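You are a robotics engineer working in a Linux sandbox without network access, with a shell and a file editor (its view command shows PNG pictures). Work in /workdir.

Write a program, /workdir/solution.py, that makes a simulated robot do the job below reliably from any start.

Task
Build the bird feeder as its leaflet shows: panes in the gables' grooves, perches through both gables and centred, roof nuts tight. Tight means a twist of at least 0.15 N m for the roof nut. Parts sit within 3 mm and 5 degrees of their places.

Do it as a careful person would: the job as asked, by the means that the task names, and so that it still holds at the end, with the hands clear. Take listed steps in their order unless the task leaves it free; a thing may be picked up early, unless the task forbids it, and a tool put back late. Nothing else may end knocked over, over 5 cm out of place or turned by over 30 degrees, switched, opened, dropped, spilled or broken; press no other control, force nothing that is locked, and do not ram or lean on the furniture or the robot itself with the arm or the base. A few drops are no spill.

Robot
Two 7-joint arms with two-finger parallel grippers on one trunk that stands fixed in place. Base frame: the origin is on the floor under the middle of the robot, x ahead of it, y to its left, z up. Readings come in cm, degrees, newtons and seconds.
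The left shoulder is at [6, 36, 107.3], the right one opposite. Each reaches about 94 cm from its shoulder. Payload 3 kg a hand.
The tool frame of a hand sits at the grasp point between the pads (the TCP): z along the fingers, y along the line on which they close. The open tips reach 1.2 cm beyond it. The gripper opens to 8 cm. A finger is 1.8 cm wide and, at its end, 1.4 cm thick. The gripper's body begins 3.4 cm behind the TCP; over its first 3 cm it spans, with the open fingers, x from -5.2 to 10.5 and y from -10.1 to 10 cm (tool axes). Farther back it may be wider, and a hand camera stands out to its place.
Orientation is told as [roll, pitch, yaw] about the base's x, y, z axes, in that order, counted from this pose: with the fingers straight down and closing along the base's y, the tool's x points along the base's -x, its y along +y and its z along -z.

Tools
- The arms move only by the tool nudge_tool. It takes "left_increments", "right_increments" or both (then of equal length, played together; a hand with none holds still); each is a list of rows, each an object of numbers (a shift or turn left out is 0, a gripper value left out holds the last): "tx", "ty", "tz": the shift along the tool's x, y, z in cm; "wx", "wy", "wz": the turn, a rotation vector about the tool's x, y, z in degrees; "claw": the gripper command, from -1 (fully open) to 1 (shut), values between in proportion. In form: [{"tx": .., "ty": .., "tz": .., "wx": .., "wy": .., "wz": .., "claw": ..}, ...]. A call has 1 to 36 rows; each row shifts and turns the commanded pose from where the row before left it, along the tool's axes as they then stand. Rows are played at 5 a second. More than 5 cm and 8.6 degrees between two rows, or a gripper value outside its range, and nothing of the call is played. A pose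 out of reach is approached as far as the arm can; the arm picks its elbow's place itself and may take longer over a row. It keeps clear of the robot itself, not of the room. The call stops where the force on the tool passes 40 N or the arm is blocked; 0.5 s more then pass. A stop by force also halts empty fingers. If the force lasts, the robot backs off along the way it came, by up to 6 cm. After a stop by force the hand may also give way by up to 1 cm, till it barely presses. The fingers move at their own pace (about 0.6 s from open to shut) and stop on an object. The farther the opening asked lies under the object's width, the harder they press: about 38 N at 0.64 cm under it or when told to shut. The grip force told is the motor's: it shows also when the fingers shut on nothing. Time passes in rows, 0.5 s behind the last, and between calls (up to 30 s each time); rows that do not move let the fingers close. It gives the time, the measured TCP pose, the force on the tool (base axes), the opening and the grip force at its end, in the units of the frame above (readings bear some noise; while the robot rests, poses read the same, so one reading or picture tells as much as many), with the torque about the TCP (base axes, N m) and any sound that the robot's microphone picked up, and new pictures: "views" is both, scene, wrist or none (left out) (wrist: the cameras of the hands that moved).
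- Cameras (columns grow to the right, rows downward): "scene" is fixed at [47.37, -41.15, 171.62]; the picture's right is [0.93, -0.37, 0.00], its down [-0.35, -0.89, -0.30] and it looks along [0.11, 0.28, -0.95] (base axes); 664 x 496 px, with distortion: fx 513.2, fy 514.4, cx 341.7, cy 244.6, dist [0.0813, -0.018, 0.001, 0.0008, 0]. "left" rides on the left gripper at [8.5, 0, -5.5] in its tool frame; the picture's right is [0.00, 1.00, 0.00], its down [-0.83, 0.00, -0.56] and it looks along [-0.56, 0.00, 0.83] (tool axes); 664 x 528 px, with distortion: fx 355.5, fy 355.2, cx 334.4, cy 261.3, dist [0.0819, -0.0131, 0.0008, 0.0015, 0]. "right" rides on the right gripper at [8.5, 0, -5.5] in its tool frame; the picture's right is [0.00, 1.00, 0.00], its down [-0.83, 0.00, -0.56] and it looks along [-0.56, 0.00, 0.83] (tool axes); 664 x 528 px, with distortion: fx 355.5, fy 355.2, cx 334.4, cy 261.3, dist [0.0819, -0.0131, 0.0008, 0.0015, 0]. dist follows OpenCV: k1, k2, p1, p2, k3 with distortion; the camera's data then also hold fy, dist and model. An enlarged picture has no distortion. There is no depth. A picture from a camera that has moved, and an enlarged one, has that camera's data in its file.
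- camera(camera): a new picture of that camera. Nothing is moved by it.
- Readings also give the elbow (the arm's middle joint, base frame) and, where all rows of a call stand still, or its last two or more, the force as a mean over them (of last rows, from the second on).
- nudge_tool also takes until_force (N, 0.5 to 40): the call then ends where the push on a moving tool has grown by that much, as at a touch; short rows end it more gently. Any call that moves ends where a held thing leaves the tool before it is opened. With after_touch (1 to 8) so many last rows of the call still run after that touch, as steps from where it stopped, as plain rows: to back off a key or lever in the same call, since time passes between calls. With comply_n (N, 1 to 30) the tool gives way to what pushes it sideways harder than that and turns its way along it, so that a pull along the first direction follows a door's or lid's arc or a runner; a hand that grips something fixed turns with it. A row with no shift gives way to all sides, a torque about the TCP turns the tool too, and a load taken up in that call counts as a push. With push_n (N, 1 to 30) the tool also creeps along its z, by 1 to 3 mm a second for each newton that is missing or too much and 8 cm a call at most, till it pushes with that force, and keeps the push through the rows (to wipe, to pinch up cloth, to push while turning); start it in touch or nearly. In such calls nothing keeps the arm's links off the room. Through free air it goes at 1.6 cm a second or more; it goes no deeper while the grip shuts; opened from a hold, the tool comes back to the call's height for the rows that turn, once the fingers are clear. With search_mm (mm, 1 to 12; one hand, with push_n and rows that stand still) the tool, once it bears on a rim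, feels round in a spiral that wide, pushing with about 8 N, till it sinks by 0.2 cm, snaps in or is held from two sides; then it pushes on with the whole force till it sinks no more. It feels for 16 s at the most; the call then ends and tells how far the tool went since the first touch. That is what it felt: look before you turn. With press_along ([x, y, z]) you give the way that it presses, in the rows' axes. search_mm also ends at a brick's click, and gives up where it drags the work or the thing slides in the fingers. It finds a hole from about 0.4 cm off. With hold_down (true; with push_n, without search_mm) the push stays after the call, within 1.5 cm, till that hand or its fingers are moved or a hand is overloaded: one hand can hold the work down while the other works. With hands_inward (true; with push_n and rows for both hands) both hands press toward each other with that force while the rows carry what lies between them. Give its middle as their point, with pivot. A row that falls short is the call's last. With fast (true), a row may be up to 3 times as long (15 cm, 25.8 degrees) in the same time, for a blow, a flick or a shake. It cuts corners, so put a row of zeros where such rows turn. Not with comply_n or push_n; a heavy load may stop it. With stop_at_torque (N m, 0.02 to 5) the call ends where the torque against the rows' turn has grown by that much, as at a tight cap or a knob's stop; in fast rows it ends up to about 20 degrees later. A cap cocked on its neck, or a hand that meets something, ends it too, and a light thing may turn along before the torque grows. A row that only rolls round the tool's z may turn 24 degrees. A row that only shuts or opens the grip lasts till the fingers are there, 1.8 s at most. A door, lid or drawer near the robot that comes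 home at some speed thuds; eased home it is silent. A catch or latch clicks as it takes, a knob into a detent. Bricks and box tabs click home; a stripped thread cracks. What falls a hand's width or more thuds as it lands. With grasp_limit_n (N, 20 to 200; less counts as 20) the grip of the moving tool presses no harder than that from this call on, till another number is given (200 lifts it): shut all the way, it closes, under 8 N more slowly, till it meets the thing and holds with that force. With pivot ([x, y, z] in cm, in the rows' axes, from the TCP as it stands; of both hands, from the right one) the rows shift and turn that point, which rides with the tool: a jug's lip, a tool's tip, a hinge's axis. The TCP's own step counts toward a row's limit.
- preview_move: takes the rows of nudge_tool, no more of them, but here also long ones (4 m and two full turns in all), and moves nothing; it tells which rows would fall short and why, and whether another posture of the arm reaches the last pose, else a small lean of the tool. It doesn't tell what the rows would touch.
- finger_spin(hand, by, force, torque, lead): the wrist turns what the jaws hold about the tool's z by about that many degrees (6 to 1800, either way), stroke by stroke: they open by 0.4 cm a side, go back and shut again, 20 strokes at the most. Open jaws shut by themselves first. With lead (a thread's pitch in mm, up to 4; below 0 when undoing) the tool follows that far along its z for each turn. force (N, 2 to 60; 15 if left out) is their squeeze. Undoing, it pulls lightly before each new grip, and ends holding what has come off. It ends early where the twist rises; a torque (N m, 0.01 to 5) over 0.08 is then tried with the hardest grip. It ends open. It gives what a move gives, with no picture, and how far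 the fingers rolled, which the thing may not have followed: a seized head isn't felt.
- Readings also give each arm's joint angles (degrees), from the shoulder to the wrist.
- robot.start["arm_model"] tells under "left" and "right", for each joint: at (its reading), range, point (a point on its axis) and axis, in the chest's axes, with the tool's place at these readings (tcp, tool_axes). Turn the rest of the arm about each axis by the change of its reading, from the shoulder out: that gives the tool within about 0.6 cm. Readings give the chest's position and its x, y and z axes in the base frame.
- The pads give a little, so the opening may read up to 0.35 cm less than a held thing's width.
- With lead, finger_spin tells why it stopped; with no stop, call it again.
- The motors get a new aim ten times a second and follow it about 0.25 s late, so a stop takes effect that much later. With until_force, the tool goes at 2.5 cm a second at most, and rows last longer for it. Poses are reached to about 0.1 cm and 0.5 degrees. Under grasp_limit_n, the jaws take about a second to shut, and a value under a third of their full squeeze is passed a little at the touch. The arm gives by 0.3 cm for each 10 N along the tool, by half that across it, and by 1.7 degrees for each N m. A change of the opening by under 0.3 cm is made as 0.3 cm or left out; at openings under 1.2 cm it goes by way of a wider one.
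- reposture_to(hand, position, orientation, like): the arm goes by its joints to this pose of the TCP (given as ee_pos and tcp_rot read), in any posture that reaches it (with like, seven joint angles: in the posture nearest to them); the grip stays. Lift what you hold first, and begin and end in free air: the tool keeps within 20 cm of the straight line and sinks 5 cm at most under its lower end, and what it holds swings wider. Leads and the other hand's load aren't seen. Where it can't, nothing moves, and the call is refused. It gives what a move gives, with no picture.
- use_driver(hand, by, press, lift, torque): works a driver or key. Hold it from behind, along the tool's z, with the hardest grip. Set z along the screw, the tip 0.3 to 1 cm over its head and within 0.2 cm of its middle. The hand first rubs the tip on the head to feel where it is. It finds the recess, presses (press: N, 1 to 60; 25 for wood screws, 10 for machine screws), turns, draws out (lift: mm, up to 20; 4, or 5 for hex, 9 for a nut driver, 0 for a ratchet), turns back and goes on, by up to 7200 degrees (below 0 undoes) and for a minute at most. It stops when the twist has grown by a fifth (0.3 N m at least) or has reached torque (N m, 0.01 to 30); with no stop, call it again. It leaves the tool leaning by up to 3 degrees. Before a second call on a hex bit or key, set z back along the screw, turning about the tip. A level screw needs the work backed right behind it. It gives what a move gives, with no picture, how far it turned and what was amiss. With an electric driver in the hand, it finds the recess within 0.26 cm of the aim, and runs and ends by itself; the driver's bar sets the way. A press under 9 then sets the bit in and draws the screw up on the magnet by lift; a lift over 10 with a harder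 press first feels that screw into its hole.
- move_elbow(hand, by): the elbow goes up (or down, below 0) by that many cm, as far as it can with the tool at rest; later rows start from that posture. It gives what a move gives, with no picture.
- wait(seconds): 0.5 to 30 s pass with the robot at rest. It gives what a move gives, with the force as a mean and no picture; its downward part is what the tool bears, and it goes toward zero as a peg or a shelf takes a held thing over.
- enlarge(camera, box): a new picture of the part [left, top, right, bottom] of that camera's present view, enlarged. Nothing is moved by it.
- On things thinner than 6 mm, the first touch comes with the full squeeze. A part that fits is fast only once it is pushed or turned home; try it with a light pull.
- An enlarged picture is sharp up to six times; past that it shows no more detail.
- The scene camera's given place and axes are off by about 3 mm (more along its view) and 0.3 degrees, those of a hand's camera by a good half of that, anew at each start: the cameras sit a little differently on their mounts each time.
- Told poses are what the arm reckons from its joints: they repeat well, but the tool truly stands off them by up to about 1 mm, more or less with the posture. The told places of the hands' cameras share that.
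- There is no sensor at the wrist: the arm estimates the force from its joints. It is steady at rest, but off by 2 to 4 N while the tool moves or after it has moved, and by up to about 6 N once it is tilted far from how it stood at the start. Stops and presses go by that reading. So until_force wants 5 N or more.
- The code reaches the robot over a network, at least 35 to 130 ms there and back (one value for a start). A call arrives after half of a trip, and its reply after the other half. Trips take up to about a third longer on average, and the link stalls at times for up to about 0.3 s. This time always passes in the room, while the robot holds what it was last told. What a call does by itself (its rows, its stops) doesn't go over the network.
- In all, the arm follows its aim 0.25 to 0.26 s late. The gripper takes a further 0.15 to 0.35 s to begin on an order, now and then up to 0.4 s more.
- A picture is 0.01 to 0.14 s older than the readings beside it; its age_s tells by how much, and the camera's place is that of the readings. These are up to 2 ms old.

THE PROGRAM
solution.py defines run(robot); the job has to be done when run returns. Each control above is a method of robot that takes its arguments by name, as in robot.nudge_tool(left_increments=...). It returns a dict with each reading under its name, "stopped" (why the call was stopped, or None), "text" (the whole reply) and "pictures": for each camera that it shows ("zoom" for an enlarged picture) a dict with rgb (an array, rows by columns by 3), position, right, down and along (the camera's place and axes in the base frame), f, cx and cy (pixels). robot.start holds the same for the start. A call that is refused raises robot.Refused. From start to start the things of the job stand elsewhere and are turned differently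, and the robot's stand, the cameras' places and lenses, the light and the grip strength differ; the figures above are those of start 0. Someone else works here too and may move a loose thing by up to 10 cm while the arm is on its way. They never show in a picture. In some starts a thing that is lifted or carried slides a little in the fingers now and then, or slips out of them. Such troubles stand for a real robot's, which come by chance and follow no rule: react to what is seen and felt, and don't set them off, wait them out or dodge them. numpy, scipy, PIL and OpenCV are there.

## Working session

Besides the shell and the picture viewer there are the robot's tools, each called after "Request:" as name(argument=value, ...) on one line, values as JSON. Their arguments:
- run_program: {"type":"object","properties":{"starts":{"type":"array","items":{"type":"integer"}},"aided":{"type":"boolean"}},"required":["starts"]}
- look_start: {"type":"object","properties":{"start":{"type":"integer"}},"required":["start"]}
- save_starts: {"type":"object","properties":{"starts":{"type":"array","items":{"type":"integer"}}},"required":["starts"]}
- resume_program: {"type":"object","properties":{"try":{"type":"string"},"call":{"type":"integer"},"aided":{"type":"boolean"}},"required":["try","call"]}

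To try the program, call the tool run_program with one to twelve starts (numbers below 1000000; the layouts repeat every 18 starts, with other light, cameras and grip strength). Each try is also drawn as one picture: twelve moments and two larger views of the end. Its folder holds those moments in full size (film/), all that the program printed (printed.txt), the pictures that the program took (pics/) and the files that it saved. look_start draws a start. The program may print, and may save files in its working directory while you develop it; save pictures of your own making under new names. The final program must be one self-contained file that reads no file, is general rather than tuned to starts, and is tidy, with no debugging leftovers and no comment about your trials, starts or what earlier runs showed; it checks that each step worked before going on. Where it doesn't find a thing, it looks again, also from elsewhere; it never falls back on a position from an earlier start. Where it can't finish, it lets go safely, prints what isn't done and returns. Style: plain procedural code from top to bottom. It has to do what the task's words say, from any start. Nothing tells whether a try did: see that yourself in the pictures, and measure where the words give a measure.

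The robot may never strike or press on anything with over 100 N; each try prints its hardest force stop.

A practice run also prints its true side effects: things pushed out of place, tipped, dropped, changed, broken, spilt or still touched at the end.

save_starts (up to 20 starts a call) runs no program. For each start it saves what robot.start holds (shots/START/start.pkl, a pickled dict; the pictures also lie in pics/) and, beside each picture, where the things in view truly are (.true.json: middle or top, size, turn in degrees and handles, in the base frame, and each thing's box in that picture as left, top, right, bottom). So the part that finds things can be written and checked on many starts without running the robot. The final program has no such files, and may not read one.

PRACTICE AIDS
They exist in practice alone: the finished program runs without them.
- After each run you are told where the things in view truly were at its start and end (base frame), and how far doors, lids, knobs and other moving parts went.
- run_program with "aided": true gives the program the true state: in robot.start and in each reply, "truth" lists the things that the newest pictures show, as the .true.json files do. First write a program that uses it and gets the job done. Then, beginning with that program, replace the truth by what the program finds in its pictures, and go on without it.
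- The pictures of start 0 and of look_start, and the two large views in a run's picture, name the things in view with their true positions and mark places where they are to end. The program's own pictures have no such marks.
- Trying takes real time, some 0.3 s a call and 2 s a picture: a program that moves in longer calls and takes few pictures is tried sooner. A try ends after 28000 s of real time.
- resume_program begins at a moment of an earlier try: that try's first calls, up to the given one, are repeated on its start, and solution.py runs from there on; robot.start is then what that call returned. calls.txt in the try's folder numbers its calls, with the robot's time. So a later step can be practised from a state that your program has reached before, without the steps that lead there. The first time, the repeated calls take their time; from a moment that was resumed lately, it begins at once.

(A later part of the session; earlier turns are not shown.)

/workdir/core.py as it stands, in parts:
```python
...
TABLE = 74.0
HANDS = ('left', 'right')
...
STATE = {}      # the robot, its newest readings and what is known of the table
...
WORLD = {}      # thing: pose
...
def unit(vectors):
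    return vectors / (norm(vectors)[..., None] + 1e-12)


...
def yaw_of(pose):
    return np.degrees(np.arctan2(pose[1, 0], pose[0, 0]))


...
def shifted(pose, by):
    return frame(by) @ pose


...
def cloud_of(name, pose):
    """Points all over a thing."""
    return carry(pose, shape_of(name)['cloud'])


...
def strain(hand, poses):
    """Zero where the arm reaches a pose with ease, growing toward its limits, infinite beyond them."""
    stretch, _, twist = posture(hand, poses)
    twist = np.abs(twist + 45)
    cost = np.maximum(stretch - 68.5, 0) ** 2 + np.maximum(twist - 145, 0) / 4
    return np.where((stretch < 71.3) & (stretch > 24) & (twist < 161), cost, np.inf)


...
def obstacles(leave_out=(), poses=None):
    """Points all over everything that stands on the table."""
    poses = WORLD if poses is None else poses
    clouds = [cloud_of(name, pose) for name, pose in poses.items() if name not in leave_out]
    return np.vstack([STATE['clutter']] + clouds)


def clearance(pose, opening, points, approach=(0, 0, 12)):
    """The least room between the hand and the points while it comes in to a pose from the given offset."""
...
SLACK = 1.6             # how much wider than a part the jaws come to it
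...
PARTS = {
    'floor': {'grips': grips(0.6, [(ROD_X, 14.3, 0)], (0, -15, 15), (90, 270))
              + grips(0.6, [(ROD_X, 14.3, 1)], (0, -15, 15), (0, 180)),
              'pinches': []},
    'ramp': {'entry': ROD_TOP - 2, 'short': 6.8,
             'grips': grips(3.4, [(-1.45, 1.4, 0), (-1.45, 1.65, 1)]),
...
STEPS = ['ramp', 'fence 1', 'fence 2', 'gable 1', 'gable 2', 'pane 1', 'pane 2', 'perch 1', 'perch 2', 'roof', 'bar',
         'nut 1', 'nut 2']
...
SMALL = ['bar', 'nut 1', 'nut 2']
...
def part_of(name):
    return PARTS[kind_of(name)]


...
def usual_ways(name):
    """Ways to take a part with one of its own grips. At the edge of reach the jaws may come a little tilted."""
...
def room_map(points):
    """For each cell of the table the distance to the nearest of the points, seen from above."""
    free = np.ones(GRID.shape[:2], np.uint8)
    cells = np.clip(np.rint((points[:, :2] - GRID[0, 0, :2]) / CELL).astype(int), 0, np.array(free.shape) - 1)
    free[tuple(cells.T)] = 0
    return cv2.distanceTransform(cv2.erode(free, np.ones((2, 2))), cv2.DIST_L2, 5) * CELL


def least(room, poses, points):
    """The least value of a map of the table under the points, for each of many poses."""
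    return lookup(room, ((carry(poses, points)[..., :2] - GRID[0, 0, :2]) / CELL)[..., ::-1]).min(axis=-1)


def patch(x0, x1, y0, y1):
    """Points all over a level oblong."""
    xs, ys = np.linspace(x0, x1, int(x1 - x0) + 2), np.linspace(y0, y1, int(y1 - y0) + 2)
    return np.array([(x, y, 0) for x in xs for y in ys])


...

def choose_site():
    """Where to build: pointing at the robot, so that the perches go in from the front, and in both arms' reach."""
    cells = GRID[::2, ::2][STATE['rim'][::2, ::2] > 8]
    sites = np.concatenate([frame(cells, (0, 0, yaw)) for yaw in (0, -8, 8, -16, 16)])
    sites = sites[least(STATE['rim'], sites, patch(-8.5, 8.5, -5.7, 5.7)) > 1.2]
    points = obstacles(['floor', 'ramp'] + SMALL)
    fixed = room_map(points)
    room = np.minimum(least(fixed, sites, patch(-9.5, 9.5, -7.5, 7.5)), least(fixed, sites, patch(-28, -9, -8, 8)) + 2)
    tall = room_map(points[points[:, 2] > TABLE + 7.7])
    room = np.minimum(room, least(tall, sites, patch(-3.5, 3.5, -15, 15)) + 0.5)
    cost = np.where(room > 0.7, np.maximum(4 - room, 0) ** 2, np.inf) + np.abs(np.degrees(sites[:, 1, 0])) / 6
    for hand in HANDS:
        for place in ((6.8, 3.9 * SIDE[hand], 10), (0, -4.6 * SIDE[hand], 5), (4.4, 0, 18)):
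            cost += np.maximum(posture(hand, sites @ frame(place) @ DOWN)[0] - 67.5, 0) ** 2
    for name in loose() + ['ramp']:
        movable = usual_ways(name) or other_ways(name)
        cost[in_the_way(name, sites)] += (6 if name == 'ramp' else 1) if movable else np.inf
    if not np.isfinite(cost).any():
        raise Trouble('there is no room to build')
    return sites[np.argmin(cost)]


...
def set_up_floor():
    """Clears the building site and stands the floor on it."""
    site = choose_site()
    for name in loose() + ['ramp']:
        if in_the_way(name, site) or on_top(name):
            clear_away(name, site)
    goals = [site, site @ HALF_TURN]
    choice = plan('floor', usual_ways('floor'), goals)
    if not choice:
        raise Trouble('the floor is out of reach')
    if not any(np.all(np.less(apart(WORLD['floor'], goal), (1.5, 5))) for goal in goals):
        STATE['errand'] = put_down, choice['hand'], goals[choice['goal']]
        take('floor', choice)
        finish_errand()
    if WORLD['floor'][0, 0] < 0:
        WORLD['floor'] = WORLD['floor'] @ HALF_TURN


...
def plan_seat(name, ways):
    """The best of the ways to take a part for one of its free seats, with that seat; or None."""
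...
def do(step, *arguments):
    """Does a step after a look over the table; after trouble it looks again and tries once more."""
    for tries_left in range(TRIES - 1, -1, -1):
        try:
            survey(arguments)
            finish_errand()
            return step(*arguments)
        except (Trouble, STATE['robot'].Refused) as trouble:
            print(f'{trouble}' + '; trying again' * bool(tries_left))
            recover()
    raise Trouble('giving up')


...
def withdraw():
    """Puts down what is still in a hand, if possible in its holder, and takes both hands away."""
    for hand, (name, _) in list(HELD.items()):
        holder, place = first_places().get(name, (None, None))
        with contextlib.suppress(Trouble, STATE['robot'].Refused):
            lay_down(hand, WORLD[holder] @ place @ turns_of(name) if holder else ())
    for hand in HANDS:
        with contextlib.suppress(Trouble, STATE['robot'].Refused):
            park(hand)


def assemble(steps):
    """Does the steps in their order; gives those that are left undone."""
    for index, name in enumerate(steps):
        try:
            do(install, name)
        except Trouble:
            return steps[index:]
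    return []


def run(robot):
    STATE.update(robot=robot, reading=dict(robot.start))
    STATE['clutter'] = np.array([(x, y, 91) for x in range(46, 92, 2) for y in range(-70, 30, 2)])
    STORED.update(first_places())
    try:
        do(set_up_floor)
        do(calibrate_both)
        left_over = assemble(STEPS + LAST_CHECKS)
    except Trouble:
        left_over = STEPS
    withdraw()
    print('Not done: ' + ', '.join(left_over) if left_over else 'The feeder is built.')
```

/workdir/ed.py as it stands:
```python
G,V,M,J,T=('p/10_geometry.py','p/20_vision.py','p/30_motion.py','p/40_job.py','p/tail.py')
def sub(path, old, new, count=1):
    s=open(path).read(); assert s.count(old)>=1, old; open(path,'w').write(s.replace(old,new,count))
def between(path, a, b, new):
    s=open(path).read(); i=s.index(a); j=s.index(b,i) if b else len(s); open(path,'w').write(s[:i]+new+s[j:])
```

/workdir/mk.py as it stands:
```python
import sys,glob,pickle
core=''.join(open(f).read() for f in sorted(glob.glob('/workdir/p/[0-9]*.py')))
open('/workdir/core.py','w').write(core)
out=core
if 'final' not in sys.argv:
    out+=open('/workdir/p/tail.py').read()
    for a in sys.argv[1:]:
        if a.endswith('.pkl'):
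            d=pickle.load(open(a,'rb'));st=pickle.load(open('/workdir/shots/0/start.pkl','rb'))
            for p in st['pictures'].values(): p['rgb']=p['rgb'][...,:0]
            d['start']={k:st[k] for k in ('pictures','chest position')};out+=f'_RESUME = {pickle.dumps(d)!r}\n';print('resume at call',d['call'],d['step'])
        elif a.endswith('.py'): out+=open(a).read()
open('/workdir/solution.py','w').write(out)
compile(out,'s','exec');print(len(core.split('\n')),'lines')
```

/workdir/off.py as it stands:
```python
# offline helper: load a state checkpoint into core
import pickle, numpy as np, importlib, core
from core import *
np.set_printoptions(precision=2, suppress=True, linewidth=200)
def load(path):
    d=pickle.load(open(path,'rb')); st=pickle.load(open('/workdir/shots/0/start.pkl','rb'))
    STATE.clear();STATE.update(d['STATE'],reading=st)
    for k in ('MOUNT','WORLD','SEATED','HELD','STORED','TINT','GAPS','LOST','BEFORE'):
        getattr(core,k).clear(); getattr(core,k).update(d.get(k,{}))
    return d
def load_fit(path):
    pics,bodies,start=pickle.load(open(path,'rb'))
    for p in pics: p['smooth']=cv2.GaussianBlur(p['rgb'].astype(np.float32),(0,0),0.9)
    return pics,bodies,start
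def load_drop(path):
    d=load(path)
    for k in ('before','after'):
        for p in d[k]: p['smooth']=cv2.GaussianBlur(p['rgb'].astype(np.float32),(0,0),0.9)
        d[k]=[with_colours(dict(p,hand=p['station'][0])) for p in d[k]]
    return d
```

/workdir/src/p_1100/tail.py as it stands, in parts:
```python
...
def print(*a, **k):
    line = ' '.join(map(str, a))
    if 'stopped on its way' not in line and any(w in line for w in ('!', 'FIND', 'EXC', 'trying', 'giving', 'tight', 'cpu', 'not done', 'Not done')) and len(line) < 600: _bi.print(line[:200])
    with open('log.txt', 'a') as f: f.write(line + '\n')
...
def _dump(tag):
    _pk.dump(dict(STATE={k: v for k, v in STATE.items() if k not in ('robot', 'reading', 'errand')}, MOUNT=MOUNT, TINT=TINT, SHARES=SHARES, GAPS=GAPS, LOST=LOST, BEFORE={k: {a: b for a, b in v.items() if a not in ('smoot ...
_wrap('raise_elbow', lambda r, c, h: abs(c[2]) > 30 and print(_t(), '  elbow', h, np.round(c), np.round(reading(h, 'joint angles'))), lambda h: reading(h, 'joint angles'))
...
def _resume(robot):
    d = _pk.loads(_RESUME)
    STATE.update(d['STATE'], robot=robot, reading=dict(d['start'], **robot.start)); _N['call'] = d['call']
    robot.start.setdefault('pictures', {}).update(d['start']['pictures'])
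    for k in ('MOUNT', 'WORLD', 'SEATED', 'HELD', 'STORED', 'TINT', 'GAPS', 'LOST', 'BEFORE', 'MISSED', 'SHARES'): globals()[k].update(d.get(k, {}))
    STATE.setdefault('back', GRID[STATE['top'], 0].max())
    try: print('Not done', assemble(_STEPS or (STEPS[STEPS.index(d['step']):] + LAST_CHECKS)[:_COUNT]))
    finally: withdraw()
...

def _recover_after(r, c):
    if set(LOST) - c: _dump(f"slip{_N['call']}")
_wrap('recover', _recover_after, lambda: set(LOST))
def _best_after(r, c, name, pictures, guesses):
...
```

View /workdir/runs/052_start124/film.png

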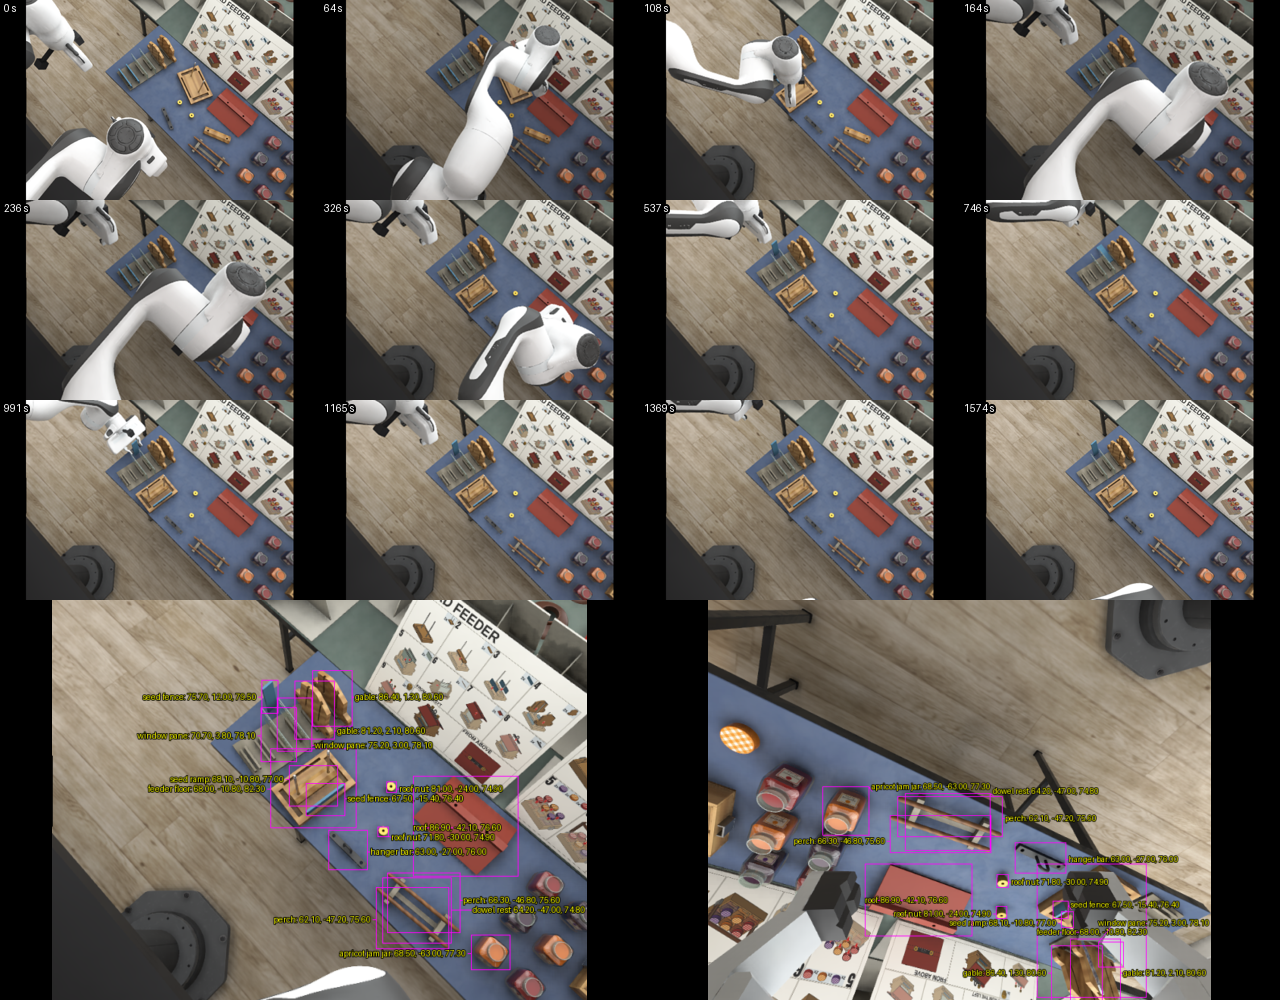

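```bash
cd /workdir && sed -n 1,62p runs/052_start124/log.txt | cut -c1-220; cat > t35.py <<'E'
from off import *
for f in ('fence1','fence2'):
    d=load(f'runs/052_start124/state_{f}.pkl')
    name=f.replace('ce','ce ')
    print(name,{k:(v[:3,3],round(yaw_of(v))) for k,v in WORLD.items()})
    w=usual_ways(name);print(len(w),[(x['hand'],round(x['cost'],1),x['grip'][:3,3]) for x in w[:6]])
    c=plan_seat(name,w);print(c and c['cost'])
    for seat in [s for v in PARTS['fence']['seats'] for s in v]:
        for grip,cost,width in PARTS['fence']['grips']:
            end=WORLD['floor']@seat@grip
            rooms={n:round(clearance(end,2.2,cloud_of(n,p)),2) for n,p in WORLD.items() if n!=name}
            rooms['clutter']=round(clearance(end,2.2,STATE['clutter']),2)
            print(seat[:3,3],round(yaw_of(seat)),grip[2,3],[float(np.round(strain(h,end),1)) for h in HANDS],{k:float(v) for k,v in rooms.items() if v<1})
E
python t35.py
```

```text
[0s c0] == set_up_floor
[8s c5]   cand rack [(0.64, array([75.,  3.])), (0.62, array([75.,  5.])), (0.51, array([74.,  2.])), (0.46, array([74.,  4.]))]
[8s c5] first rack None -> (array([74.76,  3.36]), -9)
[8s c5]   cand rest [(0.75, array([ 64., -47.])), (0.67, array([ 64. , -45.5])), (0.67, array([ 64. , -48.5]))]
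[8s c5] first rest None -> (array([ 63.98, -47.07]), 95)
[8s c5]   cand floor [(0.86, array([ 83., -21.])), (0.8, array([ 84., -20.])), (0.89, array([ 84., -22.])), (0.84, array([ 83., -23.]))]
[8s c5] first floor None -> (array([ 84.1 , -20.74]), 67)
[8s c5]   cand roof [(0.75, array([ 86., -42.])), (0.76, array([ 87., -43.])), (0.77, array([ 86., -44.])), (0.71, array([ 86., -40.]))]
[8s c5] first roof None -> (array([ 86.82, -42.37]), 90)
[8s c5]   cand ramp [(0.84, array([ 73., -44.])), (0.72, array([ 74., -46.])), (0.71, array([ 72.5, -42.5]))]
[8s c5] first ramp None -> (array([ 73.34, -44.07]), 112)
[8s c5]   cand bar [(0.76, array([ 63. , -22.5])), (0.75, array([ 62.5, -24. ])), (0.48, array([ 94.5, -44.5])), (0.62, array([ 95. , -41.5]))]
[8s c5] first bar None -> (array([ 62.92, -23.11]), 67)
[8s c5]   cand nut 1 [(0.59, array([ 72.5, -21.5])), (0.53, array([ 71.5, -29.5]))]
[8s c5] first nut 1 None -> (array([ 72.36, -21.75]), 164)
[8s c5]   cand nut 2 [(0.54, array([ 71.5, -29.5]))]
[8s c5] first nut 2 None -> (array([ 71.65, -29.98]), -2)
[8s c5] site [ 68. -11.  74.] [ 0.  0. -8.]
[8s c5]   other ways bar 24 4.8s
[8s c5] take bar right cost 0.4 grip [0.   0.   1.38] lean/yaw [ 0. -0.  0.] 67.0 stretch/q7 [ 50.7 -54.7]
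[43s c8]   fit1 bar q1.00 d[ 0.07  0.14 -0.02] [ 0.   -0.    0.17] sway 0.41/0.02
[51s c12]   took bar gap 1.5 19.6
[59s c17]   fit2 bar q1.00 d[-0.03 -0.01 -0.02] [ 0.   -0.    0.15] sway 0.37/0.01
[59s c17]   put [ 63. -27.  74.] [ 0.  0. 90.]
[59s c17] take floor right cost 0.6 grip [ 4.4  0.  14.3] lean/yaw [-0. -0. -0.] 157.0 stretch/q7 [  68.4 -148.6]
[64s c19]   fit3 floor q0.98 d[ 0.03  0.16 -0.02] [-0.01 -0.01  0.19] sway 0.37/0.09
[72s c23]   took floor gap 0.6 20.4
[83s c28]   fit4 floor q1.00 d[ 0.01  0.17 -0.01] [-0.04  0.02  0.97] sway 0.35/0.18
[83s c28]   put [ 68. -11.  74.] [  0.   0. 172.]
[83s c28] == calibrate_both
[116s c42]   fit5 floor q0.94 d[-0.06 -0.02 -0.  ] [0.05 0.02 0.03] sway 0.04/0.10
[116s c42] mount left [-0.03 -0.   -0.4 ] [ 0.02  0.06 -0.08]
[144s c51]   fit6 floor q0.97 d[-0.03  0.03  0.  ] [-0.06  0.02  0.06] sway 0.06/0.18
[144s c51] mount right [ 0.02  0.06 -0.31] [-0.16 -0.05  0.07]
[144s c51] == ramp
[158s c54]   elbow left [-10.  21.  44.  85.  -8.  90.  34.] [25. 17.  1. 85.  5. 90. 26.]
[164s c57]   elbow right [-69.  14.  76. 101. -12.  88.  10.] [ -4.   4.   4. 101.  -0.  87.   0.]
[164s c58] take ramp right cost 2.5 grip [-1.45  0.    1.4 ] lean/yaw [0. 0. 0.] -68.0 stretch/q7 [59.4 62.4]
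[176s c61]   fit7 ramp q0.99 d[ 0.05  0.02 -0.02] [-0.02 -0.01 -0.02] sway 0.01/0.00
[186s c66]   took ramp gap 3.33 19.8
[195s c70]   fit8 ramp q0.93 d[ 0.   -0.    0.03] [ 0.05  0.21 -0.01] | floor q0.96 d[-0.03  0.03 -0.04] [-0.05  0.01  0.03] sway 0.02/0.02 0.08/0.04
[216s c75]   slid: left -0.20 F [-1.7, -0.1, 1.9] off [0.02 0.05 6.59] q [ 18.  36.   5. 102.  -5.  42.  33.] pred 30
[225s c80]   fit9 floor q0.95 d[-0.05  0.04 -0.01] [0.02 0.01 0.02] sway 0.02/0.06 0.03/0.04
[225s c80]   fit10 ramp q0.91 d[0.04 0.   0.02] [ 0.01 -0.03 -0.01] | floor q0.95 d[-0.   -0.01 -0.  ] [0.   0.   0.01] sway 0.08/0.07 0.05/0.04
[225s c80]   seat ramp [0.05 0.02 0.02] [ 0.01 -0.03 -0.02]
[225s c80] == fence 1
[236s c84]   other ways nut 1 24 0.7s
[236s c84] take nut 1 right cost 0.4 grip [0.  0.  1.9] lean/yaw [-0. -0. -0.] -77.0 stretch/q7 [60.  89.1]
[250s c87]   fit11 nut 1 q0.92 d[0.   0.07 0.01] [-0.01  0.   -0.01] sway 0.01/0.00
[260s c92]   took nut 1 gap 2.14 19.7
[270s c97]   fit12 nut 1 q0.89 d[0.01 0.07 0.01] [-0.01  0.   -0.02] sway 0.00/0.00
[270s c97]   put [ 81. -24.  74.] [  0.   0. -80.]
[270s c97] take fence 1 right cost 6.1 grip [0.  0.  3.8] lean/yaw [-0.  0.  0.] 81.0 stretch/q7 [ 61.6 -45.1]
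[279s c100]   fit13 fence 1 q1.00 d[-0.12  0.02 -0.02] [ 0.   -0.   -0.07] sway 0.01/0.00
[287s c104]   took fence 1 gap 0.51 20.2
[297s c108]   fit14 fence 1 q0.92 d[-0.02 -0.01  0.39] [-0.05  0.05  0.06] | floor q0.94 d[-0.05  0.03 -0.  ] [-0.11  0.05  0.06] sway 0.01/0.03 0.06/0.09
[300s c111]   fit15 fence 1 q0.95 d[ 0.03  0.   -0.02] [0.05 0.08 0.08] | floor q0.93 d[-0.01  0.01 -0.02] [-0.01  0.03  0.02] sway 0.01/0.03 0.08/0.16
[309s c115]   slid: left 0.03 F [-1.9, 0.1, 1.4] off [0.02 0.07 0.03] q [  2.  42.  18. 103. -20.  38.  38.] pred 26
[318s c120]   fit16 floor q0.93 d[-0.03 -0.02 -0.01] [ 0.06 -0.03 -0.02] sway 0.03/0.07 0.03/0.08
[318s c120]   fit17 fence 1 q0.98 d[ 0.02  0.   -0.01] [-0.05  0.02  0.  ] | floor q0.93 d[-0.   -0.01 -0.  ] [ 0.   -0.   -0.02] sway 0.12/0.06 0.03/0.07
[318s c120]   seat fence 1 [ 0.03  0.01 -0.01] [-0.05  0.02  0.02]
[318s c120] == fence 2
fence 1 {'rack': (array([74.73,  3.17, 74.  ]), -9), 'fence 1': (array([62.46,  5.09, 74.61]), 81), 'fence 2': (array([66.61,  4.44, 74.6 ]), 81), 'pane 1': (array([71.07,  3.75, 74.6 ]), 81), 'pane 2': (array([75.64,  3.03, 74.6 ]), 81), 'gable 1': (array([81.02,  2.19, 74.67]), 81), 'gable 2': (array([86.89,  1.27, 74.67]), 81), 'rest': (array([ 64.13, -47.01,  74.  ]), 95), 'perch 1': (array([ 62.04, -47.2 ,  75.61]), 95), 'perch 2': (array([ 66.23, -46.82,  75.61]), 95), 'floor': (array([ 67.97, -10.75,  73.95]), -7), 'roof': (array([ 86.96, -42.28,  73.99]), 90), 'ramp': (array([ 67.97, -10.75,  75.95]), -7), 'bar': (array([ 62.99, -27.03,  73.99]), 90), 'nut 1': (array([ 72.42, -21.79,  74.  ]), 163), 'nut 2': (array([ 71.76, -30.07,  74.  ]), -5)}
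19 [('left', np.float64(3.8), array([0. , 0. , 3.8])), ('right', np.float64(4.0), array([0. , 0. , 3.8])), ('left', np.float64(6.2), array([0. , 0. , 3.8])), ('left', np.float64(6.4), array([0. , 0. , 3.8])), ('right', np.float64(6.7), array([0. , 0. , 3.8])), ('left', np.float64(9.2), array([0. , 0. , 3.8]))]
6.063487881696817
[0.  4.6 0.8] 0 3.8 [0.0, 0.0] {'pane 1': -0.17, 'floor': 0.91, 'ramp': 0.5}
[0.  4.6 0.8] 0 2.8 [0.0, 0.0] {'pane 1': 0.02, 'floor': 0.4, 'ramp': 0.35}
[0.  4.6 0.8] 180 3.8 [0.0, 0.0] {'pane 1': -0.17, 'floor': 0.91, 'ramp': 0.5}
[0.  4.6 0.8] 180 2.8 [0.0, 0.0] {'pane 1': 0.02, 'floor': 0.4, 'ramp': 0.35}
[ 0.  -4.6  0.8] 0 3.8 [inf, 0.0] {'floor': 0.91, 'ramp': 0.4}
[ 0.  -4.6  0.8] 0 2.8 [inf, 0.0] {'floor': 0.4, 'ramp': 0.35}
[ 0.  -4.6  0.8] 180 3.8 [inf, 0.0] {'floor': 0.91, 'ramp': 0.4}
[ 0.  -4.6  0.8] 180 2.8 [inf, 0.0] {'floor': 0.4, 'ramp': 0.35}
fence 2 {'rack': (array([74.75,  3.18, 74.  ]), -9), 'fence 1': (array([ 67.39, -15.33,  74.77]), -7), 'fence 2': (array([66.63,  4.45, 74.6 ]), 81), 'pane 1': (array([71.09,  3.75, 74.6 ]), 81), 'pane 2': (array([75.66,  3.03, 74.6 ]), 81), 'gable 1': (array([81.04,  2.19, 74.68]), 81), 'gable 2': (array([86.91,  1.27, 74.67]), 81), 'rest': (array([ 64.13, -47.03,  74.  ]), 95), 'perch 1': (array([ 62.03, -47.22,  75.61]), 95), 'perch 2': (array([ 66.22, -46.84,  75.61]), 95), 'floor': (array([ 67.96, -10.76,  73.97]), -7), 'roof': (array([ 86.97, -42.24,  74.  ]), 90), 'ramp': (array([ 67.96, -10.76,  75.97]), -7), 'bar': (array([ 62.98, -27.03,  74.  ]), 90), 'nut 1': (array([ 81.01, -23.93,  74.01]), -80), 'nut 2': (array([ 71.77, -30.07,  74.  ]), -5)}
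15 [('left', np.float64(3.8), array([0. , 0. , 3.8])), ('right', np.float64(4.0), array([0. , 0. , 3.8])), ('left', np.float64(5.9), array([0. , 0. , 3.8])), ('left', np.float64(7.5), array([0. , 0. , 3.8])), ('right', np.float64(7.8), array([0. , 0. , 3.8])), ('left', np.float64(10.0), array([0. , 0. , 3.8]))]
None
[0.  4.6 0.8] 0 3.8 [0.0, 0.0] {'pane 1': -0.15, 'floor': 0.91, 'ramp': 0.5}
[0.  4.6 0.8] 0 2.8 [0.0, 0.0] {'pane 1': 0.01, 'floor': 0.4, 'ramp': 0.35}
[0.  4.6 0.8] 180 3.8 [0.0, 0.0] {'pane 1': -0.15, 'floor': 0.91, 'ramp': 0.5}
[0.  4.6 0.8] 180 2.8 [0.0, 0.0] {'pane 1': 0.01, 'floor': 0.4, 'ramp': 0.35}
[ 0.  -4.6  0.8] 0 3.8 [inf, 0.0] {'fence 1': 0.8, 'floor': 0.91, 'ramp': 0.4}
[ 0.  -4.6  0.8] 0 2.8 [inf, 0.0] {'fence 1': 0.8, 'floor': 0.4, 'ramp': 0.35}
[ 0.  -4.6  0.8] 180 3.8 [inf, 0.0] {'fence 1': 0.8, 'floor': 0.91, 'ramp': 0.4}
[ 0.  -4.6  0.8] 180 2.8 [inf, 0.0] {'fence 1': 0.8, 'floor': 0.4, 'ramp': 0.35}
```

```bash
cd /workdir && cat > t36.py <<'E'
from off import *
import glob,core
seen={}
for run in sorted(glob.glob('runs/*_start*/state_site.pkl')):
    n=int(run.split('start')[1].split('/')[0]); seen.setdefault(n%18,[]).append(run)
def margins(site):
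    out=[]
    for index,name in enumerate(STEPS):
        part=part_of(name)
        if name[-1]=='2' or name in ('bar','nut 1'): continue
        pts=obstacles(['floor']+SMALL+STEPS[:index+1])
        ap=-site[:3,0]*17 if 'perch' in name else np.array((0,0,12.))
        for variants in part['seats']:
            best=-9
            for seat in variants:
                for grip,c,w in part['grips']:
                    end=shifted(site@seat,part['short']*unit(ap))@grip
                    if min(strain(h,end) for h in HANDS)<np.inf and (best<2.9): best=max(best,clearance(end,w+SLACK,pts,ap))
            out.append(f'{name[0]}{best:.1f}')
    return ' '.join(out)
for L in sorted(seen):
  for run in seen[L][-(3 if L==16 else 1):]:
    load(run); s=choose_site()
    print(L,run[5:-15],s[:2,3],round(yaw_of(s)),margins(s),flush=True)
E
python t36.py
```

```text
0 050_start108 [ 58. -13.] 0 r3.0 f0.4 f3.0 g3.0 g3.0 p3.0 p3.0 p3.0 p3.0 r3.0
1 050_start109 [ 58. -14.] 0 r3.0 f2.3 f3.0 g3.0 g3.0 p3.0 p3.0 p3.0 p3.0 r3.0
2 050_start110 [ 58. -12.] 0 r3.0 f3.0 f3.0 g3.0 g3.0 p3.0 p3.0 p3.0 p3.0 r3.0
3 052_start111 [ 58. -14.] 0 r3.0 f2.0 f3.0 g3.0 g3.0 p3.0 p3.0 p3.0 p3.0 r3.0
4 052_start112 [ 63. -10.] 0 r3.0 f2.8 f3.0 g3.0 g3.0 p3.0 p3.0 p3.0 p3.0 r3.0
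5 052_start113 [63. -9.] 0 r3.0 f0.4 f3.0 g3.0 g3.0 p3.0 p3.0 p3.0 p3.0 r3.0
6 052_start114 [ 58. -14.] 0 r3.0 f2.0 f3.0 g3.0 g3.0 p3.0 p3.0 p3.0 p3.0 r3.0
7 052_start115 [ 58. -14.] 0 r3.0 f3.0 f3.0 g3.0 g3.0 p3.0 p3.0 p3.0 p3.0 r3.0
8 052_start116 [ 58. -14.] 0 r3.0 f3.0 f3.0 g3.0 g3.0 p3.0 p3.0 p3.0 p3.0 r3.0
9 047_start99 [ 58. -14.] 0 r3.0 f3.0 f3.0 g3.0 g3.0 p3.0 p3.0 p3.0 p3.0 r3.0
10 047_start100 [58. -5.] 0 r3.0 f1.8 f3.0 g3.0 g3.0 p3.0 p3.0 p3.0 p3.0 r3.0
11 047_start101 [ 63. -17.] 0 r3.0 f1.0 f3.0 g3.0 g3.0 p3.0 p3.0 p2.7 p3.0 r3.0
12 047_start102 [ 58. -15.] 0 r3.0 f3.0 f3.0 g3.0 g3.0 p3.0 p3.0 p3.0 p3.0 r3.0
13 047_start103 [58. -4.] 0 r3.0 f1.2 f3.0 g3.0 g3.0 p3.0 p3.0 p3.0 p3.0 r3.0
14 047_start104 [ 58. -16.] 0 r3.0 f3.0 f3.0 g3.0 g3.0 p3.0 p3.0 p3.0 p3.0 r3.0
15 050_start105 [ 58. -10.] 0 r3.0 f2.0 f3.0 g3.0 g3.0 p3.0 p3.0 p3.0 p3.0 r3.0
16 030_start88 [ 68. -12.] 0 r3.0 f0.4 f3.0 g3.0 g3.0 p3.0 p3.0 p2.8 p3.0 r3.0
16 050_start106 [ 68. -12.] 0 r3.0 f0.4 f3.0 g3.0 g3.0 p3.0 p3.0 p2.9 p3.0 r3.0
16 052_start124 [ 68. -11.] -8 r3.0 f0.2 f3.0 g3.0 g3.0 p3.0 p3.0 p2.5 p3.0 r3.0
17 050_start107 [ 63. -10.] 0 r3.0 f2.5 f3.0 g3.0 g3.0 p3.0 p3.0 p3.0 p3.0 r3.0
```

```bash
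cd /workdir && cat > e.py <<'E'
from ed import *
between(J,"    points = obstacles(['floor', 'ramp'] + SMALL)","    cost = np.where(room > 0.7",'''    points, room = obstacles(['floor', 'ramp'] + SMALL), np.inf
    for area, height, leeway in WORK_ROOM:
        room = np.minimum(room, least(room_map(points[points[:, 2] > TABLE + height]), sites, patch(*area)) + leeway)
''')
sub(J,'''def choose_site():''','''# Oblongs round the floor that are to be free from some height on, each with its leeway: for the feeder itself, for
# the perches on their way in, and for the fingers and the body of a hand that puts a fence in.
WORK_ROOM = [((-9.5, 9.5, -7.5, 7.5), -1, 0), ((-28, -9, -8, 8), -1, 2), ((-1.5, 1.5, -8.8, 8.8), 4, 0),
             ((-3.5, 3.5, -15, 15), 7.7, 0.5)]


def choose_site():''')
sub(J,"(1.5, 5))) for goal in goals","(0.5, 2))) for goal in goals")
E
python e.py && python mk.py && python t36.py
```

```text
2163 lines
0 050_start108 [ 58. -13.] 0 r3.0 f0.4 f3.0 g3.0 g3.0 p3.0 p3.0 p3.0 p3.0 r3.0
1 050_start109 [ 58. -14.] 0 r3.0 f2.3 f3.0 g3.0 g3.0 p3.0 p3.0 p3.0 p3.0 r3.0
2 050_start110 [ 58. -12.] 0 r3.0 f3.0 f3.0 g3.0 g3.0 p3.0 p3.0 p3.0 p3.0 r3.0
3 052_start111 [ 58. -14.] 0 r3.0 f2.0 f3.0 g3.0 g3.0 p3.0 p3.0 p3.0 p3.0 r3.0
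4 052_start112 [ 63. -10.] 0 r3.0 f2.8 f3.0 g3.0 g3.0 p3.0 p3.0 p3.0 p3.0 r3.0
5 052_start113 [63. -9.] 0 r3.0 f0.4 f3.0 g3.0 g3.0 p3.0 p3.0 p3.0 p3.0 r3.0
6 052_start114 [ 58. -14.] 0 r3.0 f2.0 f3.0 g3.0 g3.0 p3.0 p3.0 p3.0 p3.0 r3.0
7 052_start115 [ 58. -14.] 0 r3.0 f3.0 f3.0 g3.0 g3.0 p3.0 p3.0 p3.0 p3.0 r3.0
8 052_start116 [ 58. -14.] 0 r3.0 f3.0 f3.0 g3.0 g3.0 p3.0 p3.0 p3.0 p3.0 r3.0
9 047_start99 [ 58. -14.] 0 r3.0 f3.0 f3.0 g3.0 g3.0 p3.0 p3.0 p3.0 p3.0 r3.0
10 047_start100 [58. -5.] 0 r3.0 f1.8 f3.0 g3.0 g3.0 p3.0 p3.0 p3.0 p3.0 r3.0
11 047_start101 [ 63. -17.] 0 r3.0 f1.0 f3.0 g3.0 g3.0 p3.0 p3.0 p2.7 p3.0 r3.0
12 047_start102 [ 58. -15.] 0 r3.0 f3.0 f3.0 g3.0 g3.0 p3.0 p3.0 p3.0 p3.0 r3.0
13 047_start103 [58. -5.] 0 r3.0 f1.2 f3.0 g3.0 g3.0 p3.0 p3.0 p3.0 p3.0 r3.0
14 047_start104 [ 58. -16.] 0 r3.0 f3.0 f3.0 g3.0 g3.0 p3.0 p3.0 p3.0 p3.0 r3.0
15 050_start105 [ 58. -10.] 0 r3.0 f2.0 f3.0 g3.0 g3.0 p3.0 p3.0 p3.0 p3.0 r3.0
16 030_start88 [ 68. -13.] 8 r3.0 f1.3 f3.0 g3.0 g3.0 p3.0 p3.0 p3.0 p3.0 r3.0
16 050_start106 [ 68. -13.] 8 r3.0 f1.5 f3.0 g3.0 g3.0 p3.0 p3.0 p3.0 p3.0 r3.0
16 052_start124 [ 68. -12.] -8 r3.0 f0.4 f3.0 g3.0 g3.0 p3.0 p3.0 p2.5 p3.0 r3.0
17 050_start107 [ 63. -10.] 0 r3.0 f2.5 f3.0 g3.0 g3.0 p3.0 p3.0 p3.0 p3.0 r3.0
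```

Request:
run_program(starts=[142,160,178])

```text
start 142: the program ran to its end; ended at 1661 s after 821 calls; force stops 0; side effects: none; picture: runs/053_start142/film.png
truly, at the start (base frame, cm): feeder floor middle [84.1, -20.6, 82.3], turned -113.0 degrees; gable middle [80.9, 2.2, 80.6], turned -9.0 degrees; seed fence middle [62.4, 5.1, 76.2], turned -99.0 degrees; window pane middle [71.0, 3.7, 78.1], turned -99.0 degrees; perch middle [62.1, -47.2, 75.6], turned -85.0 degrees; gable middle [86.8, 1.3, 80.6], turned -9.0 degrees; seed fence middle [66.6, 4.4, 76.2], turned -99.0 degrees; window pane middle [75.5, 3.0, 78.1], turned -99.0 degrees; perch middle [66.3, -46.8, 75.6], turned -85.0 degrees; seed ramp middle [73.5, -44.1, 75.0], turned -68.0 degrees; roof middle [86.9, -42.1, 76.6], turned -90.0 degrees; hanger bar middle [63.0, -22.9, 76.0], turned -112.0 degrees; roof nut middle [72.5, -21.8, 74.9], turned -14.0 degrees; roof nut middle [71.8, -30.0, 74.9], turned -81.0 degrees; dowel rest middle [64.2, -47.0, 74.8], turned -85.0 degrees; apricot jam jar middle [68.5, -63.0, 77.3], turned -86.0 degrees
truly, at the end (base frame, cm): feeder floor middle [68.2, -12.6, 82.3], turned 170.0 degrees; gable middle [74.9, -13.7, 80.8], turned -10.0 degrees; seed fence middle [69.1, -8.1, 76.4], turned 170.0 degrees; window pane middle [68.7, -10.0, 81.9], turned 170.0 degrees; perch middle [67.0, -18.9, 77.7], turned -10.0 degrees; gable middle [61.5, -11.4, 80.8], turned 170.0 degrees; seed fence middle [67.4, -17.1, 76.4], turned 170.0 degrees; window pane middle [67.8, -15.2, 81.9], turned -10.0 degrees; perch middle [69.4, -6.3, 77.7], turned -10.0 degrees; seed ramp middle [68.2, -12.6, 77.0], turned -10.0 degrees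; roof middle [68.2, -12.6, 86.1], turned -10.0 degrees; hanger bar middle [68.2, -12.6, 90.8], turned -10.0 degrees; roof nut middle [72.5, -13.4, 90.5], turned -131.0 degrees; roof nut middle [63.9, -11.8, 90.5], turned -92.0 degrees; dowel rest middle [64.2, -47.0, 74.8], turned -85.0 degrees; apricot jam jar middle [68.5, -63.0, 77.3], turned -86.0 degrees
[1297s c598]   tight T-.------T-T-.----D6 24.7
[1553s c775]   tight T-.------T-T-.-D6 24.7
[1593s c797]   tight T-D4 24.7
cpu 227 end [1661s c821]

start 160: the program ran to its end; ended at 1721 s after 796 calls; force stops 0; side effects: none; picture: runs/053_start160/film.png
truly, at the start (base frame, cm): feeder floor middle [84.1, -20.6, 82.3], turned -113.0 degrees; gable middle [80.9, 2.2, 80.6], turned -9.0 degrees; seed fence middle [62.4, 5.1, 76.2], turned -99.0 degrees; window pane middle [71.0, 3.7, 78.1], turned -99.0 degrees; perch middle [62.1, -47.2, 75.6], turned -85.0 degrees; gable middle [86.8, 1.3, 80.6], turned -9.0 degrees; seed fence middle [66.6, 4.4, 76.2], turned -99.0 degrees; window pane middle [75.5, 3.0, 78.1], turned -99.0 degrees; perch middle [66.3, -46.8, 75.6], turned -85.0 degrees; seed ramp middle [73.5, -44.1, 75.0], turned -68.0 degrees; roof middle [86.9, -42.1, 76.6], turned -90.0 degrees; hanger bar middle [63.0, -22.9, 76.0], turned -112.0 degrees; roof nut middle [72.5, -21.8, 74.9], turned -14.0 degrees; roof nut middle [71.8, -30.0, 74.9], turned -81.0 degrees; dowel rest middle [64.2, -47.0, 74.8], turned -85.0 degrees; board rack middle [74.6, 3.2, 75.5], turned -99.0 degrees
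truly, at the end (base frame, cm): feeder floor middle [67.9, -12.2, 82.3], turned 145.0 degrees; gable middle [73.5, -16.0, 80.8], turned -35.0 degrees; seed fence middle [70.5, -8.4, 76.4], turned 145.0 degrees; window pane middle [69.5, -10.1, 81.9], turned 146.0 degrees; perch middle [71.6, -6.9, 77.7], turned -34.0 degrees; gable middle [62.4, -8.3, 80.8], turned 145.0 degrees; seed fence middle [65.3, -16.0, 76.4], turned 145.0 degrees; window pane middle [66.4, -14.3, 81.9], turned -35.0 degrees; perch middle [64.2, -17.5, 77.7], turned -35.0 degrees; seed ramp middle [67.9, -12.3, 77.0], turned -35.0 degrees; roof middle [68.0, -12.2, 86.1], turned -34.0 degrees; hanger bar middle [68.0, -12.2, 90.8], turned -34.0 degrees; roof nut middle [71.5, -14.7, 90.5], turned 179.0 degrees; roof nut middle [64.3, -9.7, 90.5], turned -117.0 degrees; dowel rest middle [64.2, -47.0, 74.8], turned -85.0 degrees; apricot jam jar middle [68.5, -63.0, 77.3], turned -86.0 degrees
[470s c186]   ! stopped in row 5 (right hand): the held thing left the tool; t  ([85.0, -2.33, 94.35], 0.0, 'gable 2')
[515s c201] FIND gable 2 [86.81  1.24] -> (array([85.98, -3.81]), 82)
[1321s c586]   tight .------.----D11 43.9
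[1548s c731]   tight .------D12 43.9
[1592s c753]   tight T-D7 43.9
the perch is 3 mm and 0 degrees off its place; trying again
cpu 249 end [1721s c796]

start 178: the program ran to its end; ended at 1634 s after 753 calls; force stops 0; side effects: none; picture: runs/053_start178/film.png
truly, at the start (base frame, cm): feeder floor middle [84.1, -20.6, 82.3], turned -113.0 degrees; gable middle [80.9, 2.2, 80.6], turned -9.0 degrees; seed fence middle [62.4, 5.1, 76.2], turned -99.0 degrees; window pane middle [71.0, 3.7, 78.1], turned -99.0 degrees; perch middle [62.1, -47.2, 75.6], turned -85.0 degrees; gable middle [86.8, 1.3, 80.6], turned -9.0 degrees; seed fence middle [66.6, 4.4, 76.2], turned -99.0 degrees; window pane middle [75.5, 3.0, 78.1], turned -99.0 degrees; perch middle [66.3, -46.8, 75.6], turned -85.0 degrees; seed ramp middle [73.5, -44.1, 75.0], turned -68.0 degrees; roof middle [86.9, -42.1, 76.6], turned -90.0 degrees; hanger bar middle [63.0, -22.9, 76.0], turned -112.0 degrees; roof nut middle [72.5, -21.8, 74.9], turned -14.0 degrees; roof nut middle [71.8, -30.0, 74.9], turned -81.0 degrees; board rack middle [74.6, 3.2, 75.5], turned -99.0 degrees; dowel rest middle [64.2, -47.0, 74.8], turned -85.0 degrees
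truly, at the end (base frame, cm): feeder floor middle [67.9, -12.8, 82.3], turned 150.0 degrees; gable middle [73.8, -16.2, 80.8], turned -31.0 degrees; seed fence middle [70.3, -8.9, 76.4], turned 150.0 degrees; window pane middle [69.3, -10.6, 81.9], turned 150.0 degrees; perch middle [64.7, -18.3, 77.7], turned -30.0 degrees; gable middle [62.1, -9.4, 80.8], turned 150.0 degrees; seed fence middle [65.6, -16.8, 76.4], turned 150.0 degrees; window pane middle [66.6, -15.1, 81.9], turned -30.0 degrees; perch middle [71.2, -7.3, 77.7], turned -30.0 degrees; seed ramp middle [68.0, -12.9, 77.0], turned -31.0 degrees; roof middle [67.9, -12.8, 86.1], turned -30.0 degrees; hanger bar middle [67.9, -12.8, 90.8], turned -30.0 degrees; roof nut middle [71.7, -15.1, 90.5], turned -166.0 degrees; roof nut middle [64.1, -10.6, 90.5], turned -107.0 degrees; dowel rest middle [64.2, -47.0, 74.8], turned -85.0 degrees; apricot jam jar middle [68.5, -63.0, 77.3], turned -86.0 degrees
[1283s c563]   tight .------T-.---D8 40.8
[1520s c707]   tight .------D17 40.8
[1564s c729]   tight T-D9 40.8
cpu 218 end [1634s c753]
```

```bash
cd /workdir; grep -l EXC runs/*/log.txt | tr '\n' ' '; grep -h EXC runs/0[3-5]*/log.txt | cut -c1-250; grep -h "trying again" runs/04[7-9]*/log.txt runs/05*/log.txt | sort | uniq -c | sort -rn
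```

```text
runs/021_start38/log.txt runs/021_start39/log.txt runs/021_start42/log.txt runs/022_start40/log.txt runs/022_start52/log.txt runs/042_start96/log.txt EXC ['run:2046', 'run:1945', 'assemble:1932', 'do:1898', 'survey:1141', 'find:1120', 'find_tumbled:1092', '_best_after:2081'] IndexError('list index out of range')
     11 the fence does not stand where it was put; trying again
      9 the floor is not where it was put; trying again
      7 the perch is 2 mm and 0 degrees off its place; trying again
      6 the pane cannot be taken from where it lies; trying again
      4 the pane is not to be found; trying again
      2 the right hand was stopped on its way; trying again
      2 the left hand was stopped on its way; trying again
      1 the ramp had to be set up first; trying again
      1 the perch is not seen in its seat; trying again
      1 the perch is 3 mm and 0 degrees off its place; trying again
      1 the pane is not where it was; trying again
      1 the pane is not in the hand; trying again
```

View /workdir/runs/053_start160/film.png

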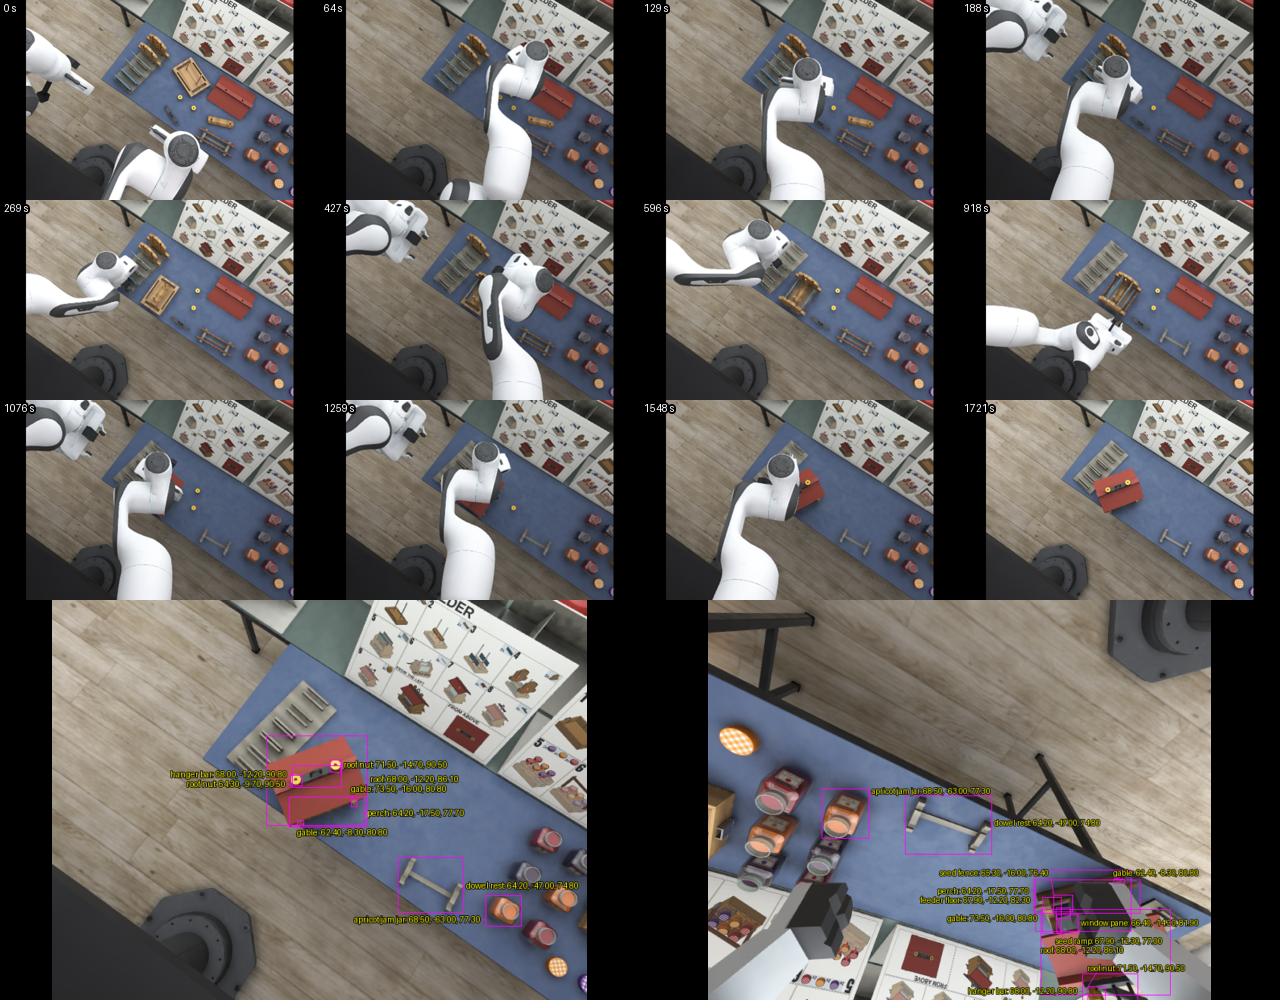

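```bash
cd /workdir && cat > e.py <<'E'
from ed import *
sub(J,"        except (Trouble, STATE['robot'].Refused) as trouble:","        except STATE['setbacks'] as trouble:")
sub(J,"with contextlib.suppress(Trouble, STATE['robot'].Refused):","with contextlib.suppress(*STATE['setbacks']):",2)
sub(J,'''        except Trouble:
            return steps[index:]''','''        except STATE['setbacks']:
            return list(dict.fromkeys(steps[index:]))''')
sub(J,'''    STATE['clutter'] = np.array([(x, y, 91)''','''    STATE['setbacks'] = Trouble, robot.Refused, ValueError, LookupError     # the last two: a search that finds nothing
    STATE['clutter'] = np.array([(x, y, 91)''')
sub(J,'''    except Trouble:
        left_over = STEPS''','''    except STATE['setbacks']:
        left_over = STEPS''')
sub(T,"if k not in ('robot', 'reading', 'errand')","if k not in ('robot', 'reading', 'errand', 'setbacks')",9)
sub(T,"    STATE.setdefault('back',","    STATE['setbacks'] = Trouble, robot.Refused, ValueError, LookupError\n    STATE.setdefault('back',")
sub(T,"def _recover_after(r, c):\n","def _recover_after(r, c):\n    if isinstance(_sys.exc_info()[1], (ValueError, LookupError)): print('EXC', [f'{f.name}:{f.lineno}' for f in _tb.extract_tb(_sys.exc_info()[2]) if f.name != 'g'], repr(_sys.exc_info()[1]))\n")
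E
python e.py && python mk.py && awk 'length>120' core.py | head; python -m pyflakes core.py 2>/dev/null | head; tail -22 core.py; rm -rf src/p_1100; cp -r p src/p_1200; du -sh runs; df -h /workdir | tail -1
```

```text
2164 lines
    """Does the steps in their order; gives those that are left undone."""
    for index, name in enumerate(steps):
        try:
            do(install, name)
        except STATE['setbacks']:
            return list(dict.fromkeys(steps[index:]))
    return []


def run(robot):
    STATE.update(robot=robot, reading=dict(robot.start))
    STATE['setbacks'] = Trouble, robot.Refused, ValueError, LookupError     # the last two: a search that finds nothing
    STATE['clutter'] = np.array([(x, y, 91) for x in range(46, 92, 2) for y in range(-70, 30, 2)])
    STORED.update(first_places())
    try:
        do(set_up_floor)
        do(calibrate_both)
        left_over = assemble(STEPS + LAST_CHECKS)
    except STATE['setbacks']:
        left_over = STEPS
    withdraw()
    print('Not done: ' + ', '.join(left_over) if left_over else 'The feeder is built.')
18G	runs
/dev/vda        252G   20G   63G  24% /
```

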